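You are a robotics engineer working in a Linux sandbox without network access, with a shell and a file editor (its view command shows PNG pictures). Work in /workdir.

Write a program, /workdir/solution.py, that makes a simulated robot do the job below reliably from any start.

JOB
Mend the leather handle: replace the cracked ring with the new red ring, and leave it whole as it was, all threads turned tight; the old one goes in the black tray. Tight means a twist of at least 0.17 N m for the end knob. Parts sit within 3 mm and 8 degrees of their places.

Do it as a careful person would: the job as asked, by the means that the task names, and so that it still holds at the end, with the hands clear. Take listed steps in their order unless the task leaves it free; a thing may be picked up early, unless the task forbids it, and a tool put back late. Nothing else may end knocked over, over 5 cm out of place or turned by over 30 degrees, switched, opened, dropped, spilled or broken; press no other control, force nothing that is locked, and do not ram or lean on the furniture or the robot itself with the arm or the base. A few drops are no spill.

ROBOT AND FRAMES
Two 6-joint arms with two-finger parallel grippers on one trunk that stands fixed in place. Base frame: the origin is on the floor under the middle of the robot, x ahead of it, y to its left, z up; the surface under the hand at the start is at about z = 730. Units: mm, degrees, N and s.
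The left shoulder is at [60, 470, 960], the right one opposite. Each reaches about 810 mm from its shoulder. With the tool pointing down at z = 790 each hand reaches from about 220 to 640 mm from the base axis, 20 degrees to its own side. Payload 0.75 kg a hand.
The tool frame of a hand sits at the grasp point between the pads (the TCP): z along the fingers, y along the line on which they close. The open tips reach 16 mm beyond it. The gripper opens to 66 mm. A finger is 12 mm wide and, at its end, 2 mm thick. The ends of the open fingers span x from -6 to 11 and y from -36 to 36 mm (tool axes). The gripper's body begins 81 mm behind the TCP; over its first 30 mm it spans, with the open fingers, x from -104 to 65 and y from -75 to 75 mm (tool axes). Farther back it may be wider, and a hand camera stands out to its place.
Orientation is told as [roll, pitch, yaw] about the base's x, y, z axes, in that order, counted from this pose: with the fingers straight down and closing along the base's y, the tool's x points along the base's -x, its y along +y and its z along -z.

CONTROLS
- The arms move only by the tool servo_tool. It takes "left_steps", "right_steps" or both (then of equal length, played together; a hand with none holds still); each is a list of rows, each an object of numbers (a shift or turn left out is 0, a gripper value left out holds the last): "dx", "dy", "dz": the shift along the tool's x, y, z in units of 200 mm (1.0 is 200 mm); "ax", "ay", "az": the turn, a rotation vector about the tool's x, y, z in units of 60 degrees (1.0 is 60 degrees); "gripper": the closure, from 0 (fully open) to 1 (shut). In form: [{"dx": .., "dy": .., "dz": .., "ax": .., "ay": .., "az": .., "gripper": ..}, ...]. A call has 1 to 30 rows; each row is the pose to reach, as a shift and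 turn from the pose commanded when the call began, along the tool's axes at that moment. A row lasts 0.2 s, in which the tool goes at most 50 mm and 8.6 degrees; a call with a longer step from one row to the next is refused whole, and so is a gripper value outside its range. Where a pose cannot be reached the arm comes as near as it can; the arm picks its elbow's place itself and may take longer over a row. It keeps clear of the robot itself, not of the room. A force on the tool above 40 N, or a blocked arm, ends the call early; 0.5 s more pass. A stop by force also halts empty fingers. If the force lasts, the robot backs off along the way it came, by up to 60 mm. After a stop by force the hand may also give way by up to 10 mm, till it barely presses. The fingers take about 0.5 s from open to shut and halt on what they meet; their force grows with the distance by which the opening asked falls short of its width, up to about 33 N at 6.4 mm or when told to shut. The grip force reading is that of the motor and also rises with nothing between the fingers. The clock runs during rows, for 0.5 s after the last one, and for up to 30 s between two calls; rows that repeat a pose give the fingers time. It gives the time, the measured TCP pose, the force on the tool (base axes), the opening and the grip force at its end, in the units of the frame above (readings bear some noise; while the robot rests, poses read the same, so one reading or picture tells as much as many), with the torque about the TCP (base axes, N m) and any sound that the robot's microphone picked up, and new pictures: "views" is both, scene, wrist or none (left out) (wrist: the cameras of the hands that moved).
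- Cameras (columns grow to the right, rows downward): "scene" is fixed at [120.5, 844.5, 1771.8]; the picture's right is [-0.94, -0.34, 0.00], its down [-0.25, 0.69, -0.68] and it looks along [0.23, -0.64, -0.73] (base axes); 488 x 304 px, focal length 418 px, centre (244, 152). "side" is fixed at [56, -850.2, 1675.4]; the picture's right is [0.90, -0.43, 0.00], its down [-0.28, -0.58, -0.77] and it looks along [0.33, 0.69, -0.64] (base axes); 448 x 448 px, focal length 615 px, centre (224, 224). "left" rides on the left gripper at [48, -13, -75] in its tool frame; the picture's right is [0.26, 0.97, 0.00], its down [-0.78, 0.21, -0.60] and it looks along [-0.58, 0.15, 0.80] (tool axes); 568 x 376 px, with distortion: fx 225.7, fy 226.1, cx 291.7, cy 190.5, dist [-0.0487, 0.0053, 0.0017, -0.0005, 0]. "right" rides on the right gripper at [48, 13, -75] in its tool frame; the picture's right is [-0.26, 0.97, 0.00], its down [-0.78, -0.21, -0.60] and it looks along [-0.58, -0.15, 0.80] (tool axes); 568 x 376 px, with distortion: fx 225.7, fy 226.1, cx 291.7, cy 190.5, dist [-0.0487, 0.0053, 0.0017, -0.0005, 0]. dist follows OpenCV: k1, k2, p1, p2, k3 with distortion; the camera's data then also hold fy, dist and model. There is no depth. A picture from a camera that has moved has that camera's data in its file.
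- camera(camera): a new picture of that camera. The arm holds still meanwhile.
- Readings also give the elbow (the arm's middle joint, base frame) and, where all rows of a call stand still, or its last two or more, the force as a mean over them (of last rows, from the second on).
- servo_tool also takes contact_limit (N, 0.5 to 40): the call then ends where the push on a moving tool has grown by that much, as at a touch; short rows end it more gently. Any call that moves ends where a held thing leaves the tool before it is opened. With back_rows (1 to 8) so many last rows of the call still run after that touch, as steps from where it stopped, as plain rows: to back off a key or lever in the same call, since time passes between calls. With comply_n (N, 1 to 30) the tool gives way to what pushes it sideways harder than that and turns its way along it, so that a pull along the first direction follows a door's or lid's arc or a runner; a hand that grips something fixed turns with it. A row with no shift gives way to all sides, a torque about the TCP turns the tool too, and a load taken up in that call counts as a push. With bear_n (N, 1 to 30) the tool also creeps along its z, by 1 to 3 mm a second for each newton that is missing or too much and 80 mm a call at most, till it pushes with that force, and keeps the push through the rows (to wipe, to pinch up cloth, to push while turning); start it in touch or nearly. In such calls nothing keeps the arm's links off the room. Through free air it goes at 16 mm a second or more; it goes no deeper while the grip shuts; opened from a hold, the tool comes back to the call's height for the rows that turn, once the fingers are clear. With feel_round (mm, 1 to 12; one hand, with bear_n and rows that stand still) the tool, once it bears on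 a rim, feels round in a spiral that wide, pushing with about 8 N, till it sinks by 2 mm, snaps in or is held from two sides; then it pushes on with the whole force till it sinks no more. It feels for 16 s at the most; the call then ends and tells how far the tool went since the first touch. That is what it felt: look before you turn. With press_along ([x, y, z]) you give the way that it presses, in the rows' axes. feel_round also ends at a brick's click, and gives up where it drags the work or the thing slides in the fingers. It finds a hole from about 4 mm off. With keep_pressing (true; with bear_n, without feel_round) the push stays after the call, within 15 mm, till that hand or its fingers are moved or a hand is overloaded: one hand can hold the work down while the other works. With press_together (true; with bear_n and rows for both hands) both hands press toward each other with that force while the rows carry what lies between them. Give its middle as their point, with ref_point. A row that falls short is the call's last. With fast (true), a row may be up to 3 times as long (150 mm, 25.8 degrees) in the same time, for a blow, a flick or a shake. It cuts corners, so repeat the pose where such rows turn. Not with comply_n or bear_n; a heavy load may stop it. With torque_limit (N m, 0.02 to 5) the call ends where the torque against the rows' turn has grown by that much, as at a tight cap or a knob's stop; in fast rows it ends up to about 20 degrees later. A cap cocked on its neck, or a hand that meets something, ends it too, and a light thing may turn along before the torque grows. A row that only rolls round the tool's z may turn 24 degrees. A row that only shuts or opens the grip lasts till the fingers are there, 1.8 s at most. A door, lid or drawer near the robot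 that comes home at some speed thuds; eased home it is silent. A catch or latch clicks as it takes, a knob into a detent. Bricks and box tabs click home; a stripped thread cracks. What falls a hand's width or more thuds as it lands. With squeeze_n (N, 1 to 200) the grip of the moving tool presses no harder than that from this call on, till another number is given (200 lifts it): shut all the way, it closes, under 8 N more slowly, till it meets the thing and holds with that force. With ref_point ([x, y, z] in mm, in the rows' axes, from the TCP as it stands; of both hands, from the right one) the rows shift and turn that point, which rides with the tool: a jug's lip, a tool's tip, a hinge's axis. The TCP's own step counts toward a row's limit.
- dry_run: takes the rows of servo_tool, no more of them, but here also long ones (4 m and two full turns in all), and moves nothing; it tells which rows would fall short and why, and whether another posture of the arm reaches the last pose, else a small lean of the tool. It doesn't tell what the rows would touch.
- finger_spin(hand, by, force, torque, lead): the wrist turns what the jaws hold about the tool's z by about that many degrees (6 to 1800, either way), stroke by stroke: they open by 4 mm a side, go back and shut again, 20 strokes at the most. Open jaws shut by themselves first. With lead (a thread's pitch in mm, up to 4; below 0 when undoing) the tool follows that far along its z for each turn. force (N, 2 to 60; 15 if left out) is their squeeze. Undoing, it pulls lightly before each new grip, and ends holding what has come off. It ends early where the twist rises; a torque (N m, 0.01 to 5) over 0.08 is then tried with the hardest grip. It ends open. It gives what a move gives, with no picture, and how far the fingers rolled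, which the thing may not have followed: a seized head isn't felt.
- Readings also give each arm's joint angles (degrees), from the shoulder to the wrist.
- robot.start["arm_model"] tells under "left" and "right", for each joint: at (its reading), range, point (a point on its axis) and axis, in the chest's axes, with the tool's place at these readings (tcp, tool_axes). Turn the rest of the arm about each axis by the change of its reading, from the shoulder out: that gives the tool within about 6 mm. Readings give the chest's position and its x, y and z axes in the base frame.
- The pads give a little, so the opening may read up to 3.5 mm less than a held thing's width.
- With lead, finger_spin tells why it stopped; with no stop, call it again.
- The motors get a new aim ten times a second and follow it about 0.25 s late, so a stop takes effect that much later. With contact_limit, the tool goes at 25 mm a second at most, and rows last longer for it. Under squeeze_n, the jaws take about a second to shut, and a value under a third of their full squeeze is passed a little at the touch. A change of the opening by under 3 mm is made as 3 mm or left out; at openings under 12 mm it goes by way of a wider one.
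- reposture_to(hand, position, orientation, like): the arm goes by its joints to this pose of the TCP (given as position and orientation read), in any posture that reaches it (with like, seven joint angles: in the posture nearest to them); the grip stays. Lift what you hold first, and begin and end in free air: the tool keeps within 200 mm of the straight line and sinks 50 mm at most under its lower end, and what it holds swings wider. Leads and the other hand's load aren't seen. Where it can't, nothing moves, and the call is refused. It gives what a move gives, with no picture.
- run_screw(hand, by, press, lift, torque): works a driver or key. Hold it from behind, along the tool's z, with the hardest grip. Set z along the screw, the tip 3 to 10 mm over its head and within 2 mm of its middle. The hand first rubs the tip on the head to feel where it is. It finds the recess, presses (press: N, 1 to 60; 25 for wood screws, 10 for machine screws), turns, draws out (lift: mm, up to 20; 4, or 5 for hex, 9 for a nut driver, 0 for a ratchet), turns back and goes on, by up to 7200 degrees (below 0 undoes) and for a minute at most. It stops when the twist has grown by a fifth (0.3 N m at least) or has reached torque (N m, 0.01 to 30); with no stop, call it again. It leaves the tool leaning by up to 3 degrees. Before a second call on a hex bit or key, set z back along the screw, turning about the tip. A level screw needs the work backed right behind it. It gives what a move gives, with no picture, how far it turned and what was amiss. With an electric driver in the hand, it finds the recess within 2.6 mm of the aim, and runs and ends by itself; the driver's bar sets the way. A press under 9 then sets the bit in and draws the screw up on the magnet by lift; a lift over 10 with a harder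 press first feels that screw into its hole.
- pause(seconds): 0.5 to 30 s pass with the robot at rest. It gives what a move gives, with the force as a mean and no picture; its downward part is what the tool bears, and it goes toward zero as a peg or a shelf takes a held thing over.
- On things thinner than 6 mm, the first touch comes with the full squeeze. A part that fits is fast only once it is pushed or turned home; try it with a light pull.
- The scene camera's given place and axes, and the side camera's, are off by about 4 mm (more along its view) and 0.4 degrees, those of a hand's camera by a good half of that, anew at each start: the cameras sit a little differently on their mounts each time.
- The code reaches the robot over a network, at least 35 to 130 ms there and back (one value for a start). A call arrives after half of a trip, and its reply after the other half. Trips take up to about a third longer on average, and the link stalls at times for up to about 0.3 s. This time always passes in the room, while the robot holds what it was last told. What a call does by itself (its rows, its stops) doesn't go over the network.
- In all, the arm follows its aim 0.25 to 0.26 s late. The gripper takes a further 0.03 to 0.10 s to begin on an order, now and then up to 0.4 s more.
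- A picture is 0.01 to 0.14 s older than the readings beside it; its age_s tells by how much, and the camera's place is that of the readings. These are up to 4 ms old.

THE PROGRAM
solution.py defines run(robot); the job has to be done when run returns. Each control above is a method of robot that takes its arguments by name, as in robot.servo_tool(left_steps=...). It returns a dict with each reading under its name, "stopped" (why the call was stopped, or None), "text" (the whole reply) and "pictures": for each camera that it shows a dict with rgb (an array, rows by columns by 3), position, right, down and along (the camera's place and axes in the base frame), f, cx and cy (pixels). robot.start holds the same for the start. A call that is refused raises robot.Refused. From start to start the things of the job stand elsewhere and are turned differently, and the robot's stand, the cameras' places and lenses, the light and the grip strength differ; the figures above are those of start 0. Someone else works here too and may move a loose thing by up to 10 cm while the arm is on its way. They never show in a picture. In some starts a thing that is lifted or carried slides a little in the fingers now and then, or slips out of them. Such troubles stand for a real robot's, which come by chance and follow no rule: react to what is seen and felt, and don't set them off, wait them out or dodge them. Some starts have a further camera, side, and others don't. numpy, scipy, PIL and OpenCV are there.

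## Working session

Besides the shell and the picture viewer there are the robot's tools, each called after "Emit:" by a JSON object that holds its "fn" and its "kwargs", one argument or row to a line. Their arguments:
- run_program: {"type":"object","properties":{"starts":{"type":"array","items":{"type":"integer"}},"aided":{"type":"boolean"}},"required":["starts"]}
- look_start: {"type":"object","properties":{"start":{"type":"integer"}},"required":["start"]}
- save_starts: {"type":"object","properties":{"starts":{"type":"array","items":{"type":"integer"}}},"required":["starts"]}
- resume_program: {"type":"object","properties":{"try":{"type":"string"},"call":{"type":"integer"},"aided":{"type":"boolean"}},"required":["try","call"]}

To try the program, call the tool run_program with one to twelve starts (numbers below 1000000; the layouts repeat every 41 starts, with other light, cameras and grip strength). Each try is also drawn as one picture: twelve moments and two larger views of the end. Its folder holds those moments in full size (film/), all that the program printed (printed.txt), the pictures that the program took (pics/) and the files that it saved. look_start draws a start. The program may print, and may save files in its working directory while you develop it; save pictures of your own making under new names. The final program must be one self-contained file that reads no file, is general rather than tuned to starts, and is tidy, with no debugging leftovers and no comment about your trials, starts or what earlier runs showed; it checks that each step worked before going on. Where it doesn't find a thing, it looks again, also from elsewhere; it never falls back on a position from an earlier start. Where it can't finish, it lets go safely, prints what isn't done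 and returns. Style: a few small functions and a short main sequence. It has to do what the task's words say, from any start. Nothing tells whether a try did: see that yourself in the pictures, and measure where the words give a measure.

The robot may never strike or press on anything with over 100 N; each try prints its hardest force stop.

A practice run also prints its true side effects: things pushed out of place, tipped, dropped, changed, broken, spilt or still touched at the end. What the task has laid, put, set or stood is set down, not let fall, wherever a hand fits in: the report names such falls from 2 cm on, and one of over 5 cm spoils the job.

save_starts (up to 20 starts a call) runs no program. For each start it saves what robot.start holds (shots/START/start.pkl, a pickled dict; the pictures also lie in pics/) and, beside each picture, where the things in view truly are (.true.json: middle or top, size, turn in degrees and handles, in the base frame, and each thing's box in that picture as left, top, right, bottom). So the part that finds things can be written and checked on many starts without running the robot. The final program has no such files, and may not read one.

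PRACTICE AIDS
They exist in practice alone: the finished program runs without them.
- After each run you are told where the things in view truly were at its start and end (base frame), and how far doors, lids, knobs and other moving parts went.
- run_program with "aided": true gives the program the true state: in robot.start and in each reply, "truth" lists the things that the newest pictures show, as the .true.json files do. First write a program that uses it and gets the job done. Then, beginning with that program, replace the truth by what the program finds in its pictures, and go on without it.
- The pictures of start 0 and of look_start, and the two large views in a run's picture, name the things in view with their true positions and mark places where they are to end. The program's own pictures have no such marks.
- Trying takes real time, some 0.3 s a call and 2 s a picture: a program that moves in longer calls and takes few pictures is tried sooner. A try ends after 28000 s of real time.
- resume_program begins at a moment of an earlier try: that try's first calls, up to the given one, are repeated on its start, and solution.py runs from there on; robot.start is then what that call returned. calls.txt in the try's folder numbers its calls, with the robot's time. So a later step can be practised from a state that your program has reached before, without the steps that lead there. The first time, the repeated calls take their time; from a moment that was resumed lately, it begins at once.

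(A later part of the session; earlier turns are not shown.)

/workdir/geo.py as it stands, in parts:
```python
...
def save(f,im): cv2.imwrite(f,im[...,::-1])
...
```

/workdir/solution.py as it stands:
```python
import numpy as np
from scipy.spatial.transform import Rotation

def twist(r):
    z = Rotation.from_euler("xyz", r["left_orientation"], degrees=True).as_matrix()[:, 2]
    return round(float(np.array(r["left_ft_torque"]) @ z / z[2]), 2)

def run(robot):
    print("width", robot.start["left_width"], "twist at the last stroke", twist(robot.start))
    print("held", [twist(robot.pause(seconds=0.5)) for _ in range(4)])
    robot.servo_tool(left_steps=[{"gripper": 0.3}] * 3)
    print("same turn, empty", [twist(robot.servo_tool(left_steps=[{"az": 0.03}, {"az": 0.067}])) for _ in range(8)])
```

Emit:
{"fn": "resume_program", "kwargs": {
  "try": "025_start201",
  "call": 503
}}

```text
start 201: the program ran to its end; ended at 1049 s after 13 calls; force stops 0; side effects: none; picture: runs/028_start201/film.png
truly, at the start (base frame, mm): handle vice middle [403.0, 70.0, 825.0], turned -92.0 degrees; brown ring middle [402.0, 70.0, 801.0], turned -92.0 degrees; cream ring middle [402.0, 70.0, 815.0], turned -92.0 degrees; red ring middle [310.0, 328.0, 741.0], turned -77.0 degrees; cream ring middle [402.0, 70.0, 843.0], turned -92.0 degrees; green ring middle [402.0, 70.0, 857.0], turned -92.0 degrees; cream ring middle [402.0, 70.0, 871.0], turned -92.0 degrees; brown ring middle [402.0, 70.0, 885.0], turned -92.0 degrees; ferrule middle [402.0, 70.0, 897.0], turned -92.0 degrees; strap lug middle [402.0, 59.0, 906.0], turned -92.0 degrees; end knob middle [402.0, 70.0, 921.0], turned -92.0 degrees; cracked ring middle [402.0, 70.0, 829.0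], turned -92.0 degrees; black tray top [393.0, -244.0, 734.0], turned -83.0 degrees; black tray middle [393.0, -244.0, 737.0], turned -83.0 degrees; spares tray middle [310.0, 328.0, 737.0], turned -77.0 degrees
truly, at the end (base frame, mm): handle vice middle [403.0, 70.0, 825.0], turned -92.0 degrees; brown ring middle [402.0, 70.0, 801.0], turned -92.0 degrees; cream ring middle [402.0, 70.0, 815.0], turned -92.0 degrees; red ring middle [402.0, 70.0, 829.0], turned -37.0 degrees; cream ring middle [402.0, 70.0, 843.0], turned -91.0 degrees; green ring middle [402.0, 71.0, 857.0], turned -90.0 degrees; cream ring middle [402.0, 71.0, 871.0], turned -62.0 degrees; brown ring middle [402.0, 71.0, 885.0], turned -153.0 degrees; ferrule middle [402.0, 71.0, 897.0], turned -91.0 degrees; strap lug middle [401.0, 60.0, 906.0], turned -92.0 degrees; end knob middle [402.0, 70.0, 921.0], turned -8.0 degrees; cracked ring middle [395.0, -247.0, 741.0], turned 157.0 degrees; black tray top [393.0, -244.0, 734.0], turned -83.0 degrees; leaflet middle [664.0, 103.0, 863.0], turned -88.0 degrees; spares tray middle [310.0, 328.0, 737.0], turned -77.0 degrees; black tray middle [393.0, -244.0, 737.0], turned -83.0 degrees
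width 21.8 twist at the last stroke 0.34
held [0.24, 0.21, 0.2, 0.18]
same turn, empty [0.03, 0.04, 0.04, 0.02, 0.03, 0.06, 0.03, 0.02]
```

Emit:
{"fn": "resume_program", "kwargs": {
  "try": "025_start202",
  "call": 491
}}

```text
start 202: the program ran to its end; ended at 1066 s after 13 calls; force stops 0; side effects: none; picture: runs/029_start202/film.png
truly, at the start (base frame, mm): handle vice middle [398.0, 120.0, 825.0], turned -77.0 degrees; brown ring middle [397.0, 120.0, 801.0], turned -77.0 degrees; cream ring middle [397.0, 120.0, 815.0], turned -77.0 degrees; red ring middle [383.0, 385.0, 741.0], turned -89.0 degrees; cream ring middle [397.0, 120.0, 843.0], turned -77.0 degrees; green ring middle [397.0, 120.0, 857.0], turned -77.0 degrees; cream ring middle [397.0, 120.0, 871.0], turned -77.0 degrees; brown ring middle [397.0, 120.0, 885.0], turned -77.0 degrees; ferrule middle [397.0, 120.0, 897.0], turned -77.0 degrees; strap lug middle [399.0, 110.0, 906.0], turned -77.0 degrees; end knob middle [397.0, 120.0, 921.0], turned -77.0 degrees; cracked ring middle [397.0, 120.0, 829.0], turned -77.0 degrees; black tray top [380.0, -193.0, 734.0], turned -87.0 degrees; spares tray middle [383.0, 385.0, 737.0], turned -89.0 degrees; black tray middle [380.0, -193.0, 737.0], turned -87.0 degrees; leaflet middle [655.0, 11.0, 863.0], turned -93.0 degrees
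truly, at the end (base frame, mm): handle vice middle [397.0, 120.0, 825.0], turned -77.0 degrees; brown ring middle [396.0, 120.0, 801.0], turned -80.0 degrees; cream ring middle [395.0, 120.0, 815.0], turned -80.0 degrees; red ring middle [395.0, 120.0, 829.0], turned -123.0 degrees; cream ring middle [395.0, 120.0, 843.0], turned -82.0 degrees; green ring middle [395.0, 120.0, 857.0], turned -81.0 degrees; cream ring middle [395.0, 120.0, 871.0], turned -70.0 degrees; brown ring middle [395.0, 120.0, 885.0], turned -57.0 degrees; ferrule middle [395.0, 120.0, 897.0], turned -49.0 degrees; strap lug middle [398.0, 110.0, 906.0], turned -76.0 degrees; end knob middle [396.0, 120.0, 921.0], turned 43.0 degrees; cracked ring middle [389.0, -184.0, 741.0], turned -42.0 degrees; black tray top [380.0, -193.0, 734.0], turned -87.0 degrees; leaflet middle [655.0, 11.0, 863.0], turned -93.0 degrees; spares tray middle [383.0, 385.0, 737.0], turned -89.0 degrees; black tray middle [380.0, -193.0, 737.0], turned -87.0 degrees
width 21.7 twist at the last stroke 0.35
held [0.28, 0.26, 0.19, 0.21]
same turn, empty [0.02, 0.05, 0.02, 0.03, 0.02, 0.04, 0.04, 0.04]
```

Emit:
{"fn": "resume_program", "kwargs": {
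  "try": "025_start203",
  "call": 557
}}

```text
start 203: the program ran to its end; ended at 1209 s after 13 calls; force stops 0; side effects: none; picture: runs/030_start203/film.png
truly, at the start (base frame, mm): handle vice middle [449.0, 123.0, 825.0], turned -94.0 degrees; brown ring middle [448.0, 123.0, 801.0], turned -94.0 degrees; cream ring middle [448.0, 123.0, 815.0], turned -94.0 degrees; red ring middle [415.0, 390.0, 741.0], turned -68.0 degrees; cream ring middle [448.0, 123.0, 843.0], turned -94.0 degrees; green ring middle [448.0, 123.0, 857.0], turned -94.0 degrees; cream ring middle [448.0, 123.0, 871.0], turned -94.0 degrees; brown ring middle [448.0, 123.0, 885.0], turned -94.0 degrees; ferrule middle [448.0, 123.0, 897.0], turned -94.0 degrees; strap lug middle [447.0, 112.0, 906.0], turned -94.0 degrees; end knob middle [448.0, 123.0, 921.0], turned -94.0 degrees; cracked ring middle [448.0, 123.0, 829.0], turned -94.0 degrees; black tray top [424.0, -191.0, 734.0], turned -103.0 degrees; black tray middle [424.0, -191.0, 737.0], turned -103.0 degrees
truly, at the end (base frame, mm): handle vice middle [449.0, 123.0, 825.0], turned -94.0 degrees; brown ring middle [448.0, 123.0, 801.0], turned -94.0 degrees; cream ring middle [448.0, 123.0, 815.0], turned -94.0 degrees; red ring middle [447.0, 123.0, 829.0], turned -96.0 degrees; cream ring middle [448.0, 124.0, 843.0], turned -89.0 degrees; green ring middle [448.0, 123.0, 857.0], turned -92.0 degrees; cream ring middle [448.0, 123.0, 871.0], turned -143.0 degrees; brown ring middle [448.0, 123.0, 885.0], turned -91.0 degrees; ferrule middle [448.0, 123.0, 897.0], turned 67.0 degrees; strap lug middle [447.0, 113.0, 906.0], turned -94.0 degrees; end knob middle [448.0, 123.0, 921.0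], turned 159.0 degrees; cracked ring middle [434.0, -188.0, 741.0], turned 120.0 degrees; black tray top [424.0, -191.0, 734.0], turned -103.0 degrees; leaflet middle [699.0, 84.0, 863.0], turned -88.0 degrees; spares tray middle [415.0, 390.0, 737.0], turned -68.0 degrees; black tray middle [424.0, -191.0, 737.0], turned -103.0 degrees
width 21.3 twist at the last stroke 0.37
held [0.28, 0.24, 0.22, 0.21]
same turn, empty [0.03, 0.05, 0.04, 0.02, 0.06, 0.02, 0.03, 0.03]
```

Emit:
{"fn": "resume_program", "kwargs": {
  "try": "025_start205",
  "call": 713
}}

```text
start 205: the program ran to its end; ended at 1403 s after 13 calls; force stops 0; side effects: none; picture: runs/031_start205/film.png
truly, at the start (base frame, mm): handle vice middle [486.0, 67.0, 825.0], turned -98.0 degrees; brown ring middle [485.0, 67.0, 801.0], turned -98.0 degrees; cream ring middle [485.0, 67.0, 815.0], turned -98.0 degrees; red ring middle [439.0, 333.0, 741.0], turned -68.0 degrees; cream ring middle [485.0, 67.0, 843.0], turned -98.0 degrees; green ring middle [485.0, 67.0, 857.0], turned -98.0 degrees; cream ring middle [485.0, 67.0, 871.0], turned -98.0 degrees; brown ring middle [485.0, 67.0, 885.0], turned -98.0 degrees; ferrule middle [485.0, 67.0, 897.0], turned -98.0 degrees; strap lug middle [483.0, 57.0, 906.0], turned -98.0 degrees; end knob middle [485.0, 67.0, 921.0], turned -98.0 degrees; cracked ring middle [485.0, 67.0, 829.0], turned -98.0 degrees; black tray top [471.0, -238.0, 734.0], turned -87.0 degrees; spares tray middle [439.0, 333.0, 737.0], turned -68.0 degrees; black tray middle [471.0, -238.0, 737.0], turned -87.0 degrees
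truly, at the end (base frame, mm): handle vice middle [484.0, 67.0, 825.0], turned -99.0 degrees; brown ring middle [483.0, 67.0, 801.0], turned -99.0 degrees; cream ring middle [483.0, 66.0, 815.0], turned -99.0 degrees; red ring middle [483.0, 66.0, 829.0], turned -62.0 degrees; cream ring middle [483.0, 67.0, 843.0], turned -150.0 degrees; green ring middle [483.0, 67.0, 857.0], turned -44.0 degrees; cream ring middle [483.0, 67.0, 871.0], turned -105.0 degrees; brown ring middle [483.0, 67.0, 885.0], turned -44.0 degrees; ferrule middle [483.0, 67.0, 897.0], turned -41.0 degrees; strap lug middle [482.0, 57.0, 906.0], turned -100.0 degrees; end knob middle [483.0, 67.0, 921.0], turned -161.0 degrees; cracked ring middle [481.0, -228.0, 741.0], turned -37.0 degrees; black tray top [471.0, -238.0, 734.0], turned -87.0 degrees; leaflet middle [757.0, -43.0, 863.0], turned -91.0 degrees; spares tray middle [439.0, 333.0, 737.0], turned -68.0 degrees; black tray middle [471.0, -238.0, 737.0], turned -87.0 degrees
width 21.5 twist at the last stroke 0.43
held [0.35, 0.31, 0.27, 0.2]
same turn, empty [0.05, 0.02, 0.08, -0.0, 0.02, 0.05, 0.06, 0.0]
```

```bash
cd /workdir && cat > e.py <<'P'
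from PIL import Image,ImageDraw
L=[(205,n) for n in (293,302,319,587,593,600,604,610)]+[(209,n) for n in (334,340,351,360)]
W,H=426,282
im=Image.new('RGB',(W*4,H*3))
for i,(s,n) in enumerate(L):
    p=Image.open(f'runs/025_start{s}/pics/{n}_left.png').convert('RGB').resize((W,H)); ImageDraw.Draw(p).text((4,4),f'{s} {n}',fill='yellow'); im.paste(p,(i%4*W,i//4*H))
im.save('/tmp/slips.png')
P
python3 e.py
```

```text
(no output)
```

View /tmp/slips.png

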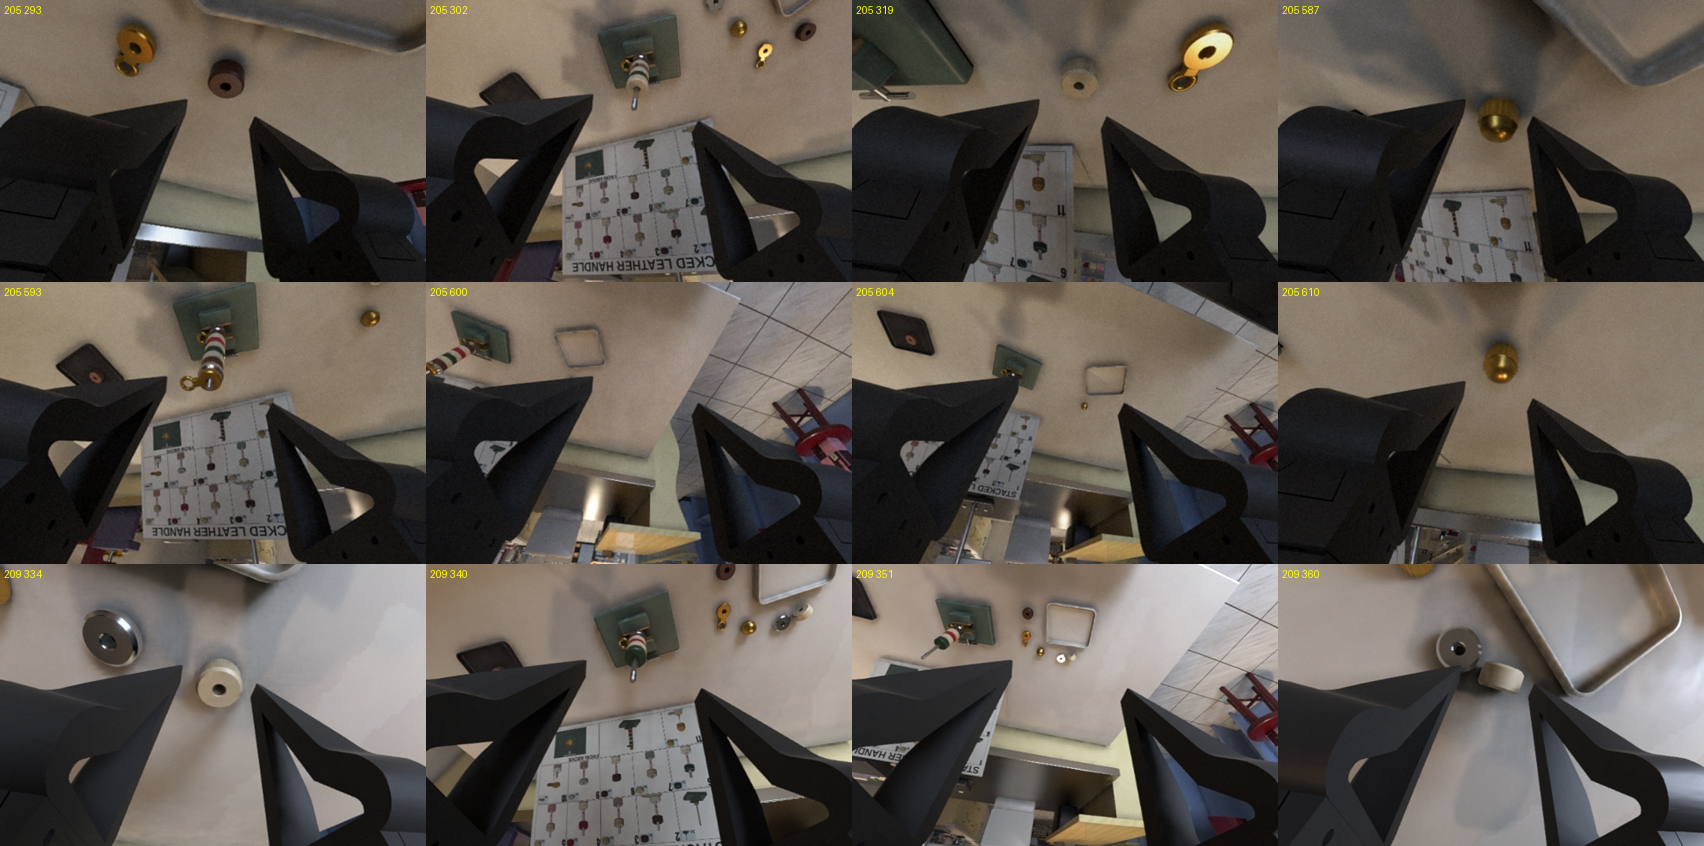

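Emit:
{"fn": "resume_program", "kwargs": {
  "try": "025_start206",
  "call": 530
}}

```text
start 206: the program ran to its end; ended at 1113 s after 13 calls; force stops 0; side effects: none; picture: runs/032_start206/film.png
truly, at the start (base frame, mm): handle vice middle [374.0, 63.0, 825.0], turned -96.0 degrees; brown ring middle [373.0, 63.0, 801.0], turned -96.0 degrees; cream ring middle [373.0, 63.0, 815.0], turned -96.0 degrees; red ring middle [342.0, 348.0, 741.0], turned -77.0 degrees; cream ring middle [373.0, 63.0, 843.0], turned -96.0 degrees; green ring middle [373.0, 63.0, 857.0], turned -96.0 degrees; cream ring middle [373.0, 63.0, 871.0], turned -96.0 degrees; brown ring middle [373.0, 63.0, 885.0], turned -96.0 degrees; ferrule middle [373.0, 63.0, 897.0], turned -96.0 degrees; strap lug middle [372.0, 52.0, 906.0], turned -96.0 degrees; end knob middle [373.0, 63.0, 921.0], turned -96.0 degrees; cracked ring middle [373.0, 63.0, 829.0], turned -96.0 degrees; black tray top [420.0, -240.0, 734.0], turned -101.0 degrees; black tray middle [420.0, -240.0, 737.0], turned -101.0 degrees; spares tray middle [342.0, 348.0, 737.0], turned -77.0 degrees
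truly, at the end (base frame, mm): handle vice middle [373.0, 62.0, 825.0], turned -97.0 degrees; brown ring middle [372.0, 62.0, 801.0], turned -97.0 degrees; cream ring middle [372.0, 62.0, 815.0], turned -97.0 degrees; red ring middle [371.0, 62.0, 829.0], turned -104.0 degrees; cream ring middle [371.0, 62.0, 843.0], turned 70.0 degrees; green ring middle [371.0, 62.0, 857.0], turned -96.0 degrees; cream ring middle [371.0, 62.0, 871.0], turned -165.0 degrees; brown ring middle [371.0, 62.0, 885.0], turned -95.0 degrees; ferrule middle [371.0, 62.0, 897.0], turned -56.0 degrees; strap lug middle [371.0, 51.0, 906.0], turned -96.0 degrees; end knob middle [372.0, 62.0, 921.0], turned 148.0 degrees; cracked ring middle [428.0, -240.0, 741.0], turned -96.0 degrees; black tray top [420.0, -240.0, 734.0], turned -101.0 degrees; leaflet middle [694.0, 1.0, 863.0], turned -91.0 degrees; spares tray middle [342.0, 348.0, 737.0], turned -77.0 degrees; black tray middle [420.0, -240.0, 737.0], turned -101.0 degrees
width 21.8 twist at the last stroke 0.38
held [0.33, 0.27, 0.2, 0.2]
same turn, empty [0.04, 0.02, 0.03, 0.04, 0.09, 0.03, 0.06, 0.06]
```

Emit:
{"fn": "resume_program", "kwargs": {
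  "try": "025_start207",
  "call": 591
}}

```text
start 207: the program ran to its end; ended at 1189 s after 13 calls; force stops 0; side effects: none; picture: runs/033_start207/film.png
truly, at the start (base frame, mm): handle vice middle [505.0, 116.0, 825.0], turned -101.0 degrees; brown ring middle [504.0, 116.0, 801.0], turned -101.0 degrees; cream ring middle [504.0, 116.0, 815.0], turned -101.0 degrees; red ring middle [469.0, 394.0, 741.0], turned -100.0 degrees; cream ring middle [504.0, 116.0, 843.0], turned -101.0 degrees; green ring middle [504.0, 116.0, 857.0], turned -101.0 degrees; cream ring middle [504.0, 116.0, 871.0], turned -101.0 degrees; brown ring middle [504.0, 116.0, 885.0], turned -101.0 degrees; ferrule middle [504.0, 116.0, 897.0], turned -101.0 degrees; strap lug middle [502.0, 106.0, 906.0], turned -101.0 degrees; end knob middle [504.0, 116.0, 921.0], turned -101.0 degrees; cracked ring middle [504.0, 116.0, 829.0], turned -101.0 degrees; black tray top [468.0, -189.0, 734.0], turned -90.0 degrees; spares tray middle [469.0, 394.0, 737.0], turned -100.0 degrees; black tray middle [468.0, -189.0, 737.0], turned -90.0 degrees
truly, at the end (base frame, mm): handle vice middle [504.0, 117.0, 825.0], turned -101.0 degrees; brown ring middle [504.0, 117.0, 801.0], turned -101.0 degrees; cream ring middle [503.0, 117.0, 815.0], turned -101.0 degrees; red ring middle [504.0, 117.0, 829.0], turned -105.0 degrees; cream ring middle [504.0, 117.0, 843.0], turned -12.0 degrees; green ring middle [504.0, 117.0, 857.0], turned -55.0 degrees; cream ring middle [504.0, 117.0, 871.0], turned -77.0 degrees; brown ring middle [504.0, 117.0, 885.0], turned -103.0 degrees; ferrule middle [504.0, 117.0, 897.0], turned -23.0 degrees; strap lug middle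 [502.0, 107.0, 906.0], turned -101.0 degrees; end knob middle [504.0, 117.0, 921.0], turned -130.0 degrees; cracked ring middle [480.0, -183.0, 741.0], turned -130.0 degrees; black tray top [468.0, -189.0, 734.0], turned -90.0 degrees; leaflet middle [773.0, -6.0, 863.0], turned -85.0 degrees; spares tray middle [469.0, 394.0, 737.0], turned -100.0 degrees; black tray middle [468.0, -189.0, 737.0], turned -90.0 degrees
width 21.2 twist at the last stroke 0.33
held [0.24, 0.21, 0.21, 0.15]
same turn, empty [0.01, 0.05, 0.01, 0.08, 0.04, 0.01, 0.08, 0.05]
```

Emit:
{"fn": "resume_program", "kwargs": {
  "try": "025_start208",
  "call": 478
}}

```text
start 208: the program ran to its end; ended at 1050 s after 13 calls; force stops 0; side effects: none; picture: runs/034_start208/film.png
truly, at the start (base frame, mm): handle vice middle [400.0, 218.0, 825.0], turned -108.0 degrees; brown ring middle [399.0, 218.0, 801.0], turned -108.0 degrees; cream ring middle [399.0, 218.0, 815.0], turned -108.0 degrees; red ring middle [309.0, 498.0, 741.0], turned -92.0 degrees; cream ring middle [399.0, 218.0, 843.0], turned -108.0 degrees; green ring middle [399.0, 218.0, 857.0], turned -108.0 degrees; cream ring middle [399.0, 218.0, 871.0], turned -108.0 degrees; brown ring middle [399.0, 218.0, 885.0], turned -108.0 degrees; ferrule middle [399.0, 218.0, 897.0], turned -108.0 degrees; strap lug middle [396.0, 208.0, 906.0], turned -108.0 degrees; end knob middle [399.0, 218.0, 921.0], turned -108.0 degrees; cracked ring middle [399.0, 218.0, 829.0], turned -108.0 degrees; black tray top [372.0, -81.0, 734.0], turned -92.0 degrees
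truly, at the end (base frame, mm): handle vice middle [399.0, 218.0, 825.0], turned -108.0 degrees; brown ring middle [398.0, 218.0, 801.0], turned -108.0 degrees; cream ring middle [398.0, 218.0, 815.0], turned -108.0 degrees; red ring middle [398.0, 218.0, 829.0], turned -127.0 degrees; cream ring middle [398.0, 218.0, 843.0], turned -37.0 degrees; green ring middle [398.0, 219.0, 857.0], turned -18.0 degrees; cream ring middle [398.0, 219.0, 871.0], turned -168.0 degrees; brown ring middle [399.0, 218.0, 885.0], turned -76.0 degrees; ferrule middle [399.0, 218.0, 897.0], turned -78.0 degrees; strap lug middle [395.0, 208.0, 906.0], turned -108.0 degrees; end knob middle [398.0, 218.0, 921.0], turned 159.0 degrees; cracked ring middle [377.0, -77.0, 741.0], turned -89.0 degrees; black tray top [372.0, -81.0, 734.0], turned -92.0 degrees; leaflet middle [695.0, 142.0, 863.0], turned -91.0 degrees; spares tray middle [309.0, 498.0, 737.0], turned -92.0 degrees; black tray middle [372.0, -81.0, 737.0], turned -92.0 degrees
width 21.6 twist at the last stroke 0.38
held [0.33, 0.29, 0.26, 0.2]
same turn, empty [0.04, 0.01, -0.01, 0.01, 0.04, 0.01, 0.02, 0.01]
```

Emit:
{"fn": "resume_program", "kwargs": {
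  "try": "025_start209",
  "call": 560
}}

```text
start 209: the program ran to its end; ended at 1297 s after 13 calls; force stops 0; side effects: none; picture: runs/035_start209/film.png
truly, at the start (base frame, mm): handle vice middle [428.0, 228.0, 825.0], turned -84.0 degrees; brown ring middle [427.0, 228.0, 801.0], turned -84.0 degrees; cream ring middle [427.0, 228.0, 815.0], turned -84.0 degrees; red ring middle [365.0, 487.0, 741.0], turned -82.0 degrees; cream ring middle [427.0, 228.0, 843.0], turned -84.0 degrees; green ring middle [427.0, 228.0, 857.0], turned -84.0 degrees; cream ring middle [427.0, 228.0, 871.0], turned -84.0 degrees; brown ring middle [427.0, 228.0, 885.0], turned -84.0 degrees; ferrule middle [427.0, 228.0, 897.0], turned -84.0 degrees; strap lug middle [428.0, 218.0, 906.0], turned -84.0 degrees; end knob middle [427.0, 228.0, 921.0], turned -84.0 degrees; cracked ring middle [427.0, 228.0, 829.0], turned -84.0 degrees; black tray top [431.0, -85.0, 734.0], turned -91.0 degrees; black tray middle [431.0, -85.0, 737.0], turned -91.0 degrees; spares tray middle [365.0, 487.0, 737.0], turned -82.0 degrees
truly, at the end (base frame, mm): handle vice middle [427.0, 228.0, 825.0], turned -84.0 degrees; brown ring middle [426.0, 228.0, 801.0], turned -84.0 degrees; cream ring middle [426.0, 228.0, 815.0], turned -84.0 degrees; red ring middle [425.0, 228.0, 829.0], turned -117.0 degrees; cream ring middle [425.0, 228.0, 843.0], turned -71.0 degrees; green ring middle [425.0, 228.0, 857.0], turned -41.0 degrees; cream ring middle [425.0, 228.0, 871.0], turned -133.0 degrees; brown ring middle [425.0, 228.0, 885.0], turned -83.0 degrees; ferrule middle [425.0, 228.0, 897.0], turned -25.0 degrees; strap lug middle [426.0, 218.0,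 906.0], turned -83.0 degrees; end knob middle [426.0, 228.0, 921.0], turned 165.0 degrees; cracked ring middle [442.0, -78.0, 741.0], turned -72.0 degrees; black tray top [433.0, -85.0, 734.0], turned -91.0 degrees; leaflet middle [712.0, 122.0, 863.0], turned -88.0 degrees; spares tray middle [365.0, 487.0, 737.0], turned -82.0 degrees; black tray middle [433.0, -85.0, 737.0], turned -91.0 degrees
width 21.4 twist at the last stroke 0.38
held [0.32, 0.26, 0.22, 0.25]
same turn, empty [0.04, 0.03, 0.02, 0.05, 0.03, 0.0, 0.09, 0.03]
```

Emit:
{"fn": "resume_program", "kwargs": {
  "try": "025_start210",
  "call": 645
}}

```text
start 210: the program ran to its end; ended at 1208 s after 13 calls; force stops 0; side effects: none; picture: runs/036_start210/film.png
truly, at the start (base frame, mm): handle vice middle [432.0, 18.0, 825.0], turned -87.0 degrees; brown ring middle [431.0, 18.0, 801.0], turned -87.0 degrees; cream ring middle [431.0, 18.0, 815.0], turned -87.0 degrees; red ring middle [373.0, 303.0, 741.0], turned -66.0 degrees; cream ring middle [431.0, 18.0, 843.0], turned -87.0 degrees; green ring middle [431.0, 18.0, 857.0], turned -87.0 degrees; cream ring middle [431.0, 18.0, 871.0], turned -87.0 degrees; brown ring middle [431.0, 18.0, 885.0], turned -87.0 degrees; ferrule middle [431.0, 18.0, 897.0], turned -87.0 degrees; strap lug middle [431.0, 8.0, 906.0], turned -87.0 degrees; end knob middle [431.0, 18.0, 921.0], turned -87.0 degrees; cracked ring middle [431.0, 18.0, 829.0], turned -87.0 degrees; black tray top [437.0, -288.0, 734.0], turned -77.0 degrees; spares tray middle [373.0, 303.0, 737.0], turned -66.0 degrees; black tray middle [437.0, -288.0, 737.0], turned -77.0 degrees
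truly, at the end (base frame, mm): handle vice middle [429.0, 18.0, 825.0], turned -88.0 degrees; brown ring middle [428.0, 18.0, 801.0], turned -88.0 degrees; cream ring middle [428.0, 18.0, 815.0], turned -88.0 degrees; red ring middle [428.0, 18.0, 829.0], turned -51.0 degrees; cream ring middle [428.0, 18.0, 843.0], turned -87.0 degrees; green ring middle [428.0, 18.0, 857.0], turned -87.0 degrees; cream ring middle [428.0, 19.0, 871.0], turned -87.0 degrees; brown ring middle [428.0, 19.0, 885.0], turned -98.0 degrees; ferrule middle [428.0, 19.0, 897.0], turned -40.0 degrees; strap lug middle [429.0, 8.0, 906.0], turned -86.0 degrees; end knob middle [428.0, 18.0, 921.0], turned -108.0 degrees; cracked ring middle [445.0, -286.0, 741.0], turned -86.0 degrees; black tray top [437.0, -288.0, 734.0], turned -77.0 degrees; leaflet middle [717.0, -97.0, 863.0], turned -84.0 degrees; spares tray middle [373.0, 303.0, 737.0], turned -66.0 degrees; black tray middle [437.0, -288.0, 737.0], turned -77.0 degrees
width 21.3 twist at the last stroke 0.34
held [0.21, 0.2, 0.2, 0.19]
same turn, empty [0.02, 0.04, 0.01, 0.07, 0.03, 0.01, 0.04, 0.04]
```

Emit:
{"fn": "resume_program", "kwargs": {
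  "try": "025_start211",
  "call": 493
}}

```text
start 211: the program ran to its end; ended at 1029 s after 13 calls; force stops 0; side effects: none; picture: runs/037_start211/film.png
truly, at the start (base frame, mm): handle vice middle [388.0, 224.0, 825.0], turned -90.0 degrees; brown ring middle [387.0, 224.0, 801.0], turned -90.0 degrees; cream ring middle [387.0, 224.0, 815.0], turned -90.0 degrees; red ring middle [312.0, 486.0, 741.0], turned -81.0 degrees; cream ring middle [387.0, 224.0, 843.0], turned -90.0 degrees; green ring middle [387.0, 224.0, 857.0], turned -90.0 degrees; cream ring middle [387.0, 224.0, 871.0], turned -90.0 degrees; brown ring middle [387.0, 224.0, 885.0], turned -90.0 degrees; ferrule middle [387.0, 224.0, 897.0], turned -90.0 degrees; strap lug middle [387.0, 213.0, 906.0], turned -90.0 degrees; end knob middle [387.0, 224.0, 921.0], turned -90.0 degrees; cracked ring middle [387.0, 224.0, 829.0], turned -90.0 degrees; black tray top [401.0, -98.0, 734.0], turned -77.0 degrees; spares tray middle [312.0, 486.0, 737.0], turned -81.0 degrees
truly, at the end (base frame, mm): handle vice middle [388.0, 224.0, 825.0], turned -90.0 degrees; brown ring middle [387.0, 224.0, 801.0], turned -90.0 degrees; cream ring middle [387.0, 224.0, 815.0], turned -90.0 degrees; red ring middle [386.0, 224.0, 829.0], turned -120.0 degrees; cream ring middle [386.0, 224.0, 843.0], turned -72.0 degrees; green ring middle [386.0, 225.0, 857.0], turned -90.0 degrees; cream ring middle [386.0, 225.0, 871.0], turned 71.0 degrees; brown ring middle [386.0, 225.0, 885.0], turned -91.0 degrees; ferrule middle [386.0, 225.0, 897.0], turned -33.0 degrees; strap lug middle [387.0, 214.0, 906.0], turned -88.0 degrees; end knob middle [387.0, 224.0, 921.0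], turned 179.0 degrees; cracked ring middle [405.0, -93.0, 741.0], turned -75.0 degrees; black tray top [401.0, -98.0, 734.0], turned -77.0 degrees; leaflet middle [666.0, 239.0, 863.0], turned -94.0 degrees; spares tray middle [312.0, 486.0, 737.0], turned -81.0 degrees; black tray middle [401.0, -98.0, 737.0], turned -77.0 degrees
width 21.5 twist at the last stroke 0.35
held [0.32, 0.26, 0.19, 0.19]
same turn, empty [0.07, 0.05, 0.06, 0.07, 0.03, 0.08, 0.04, 0.06]
```

```bash
cd /workdir && cp final_025.py solution.py && cmp solution.py runs/025_start40/solution.py && echo "solution.py is the tried program" && python3 -c "import solution; print(solution.run)" && grep -n -i -E "open\(|truth|DEV|note\(|imwrite|pickle|\.save" solution.py; grep -n "print(" solution.py
```

```text
solution.py is the tried program
<function run at 0x7fda395460c0>
1311:            print(f"{wording(step, *parts)}: {trouble}")
1330:    print("Not done: " + "; ".join(wording(*step) for step in plan) if plan else "The handle is mended.")
```

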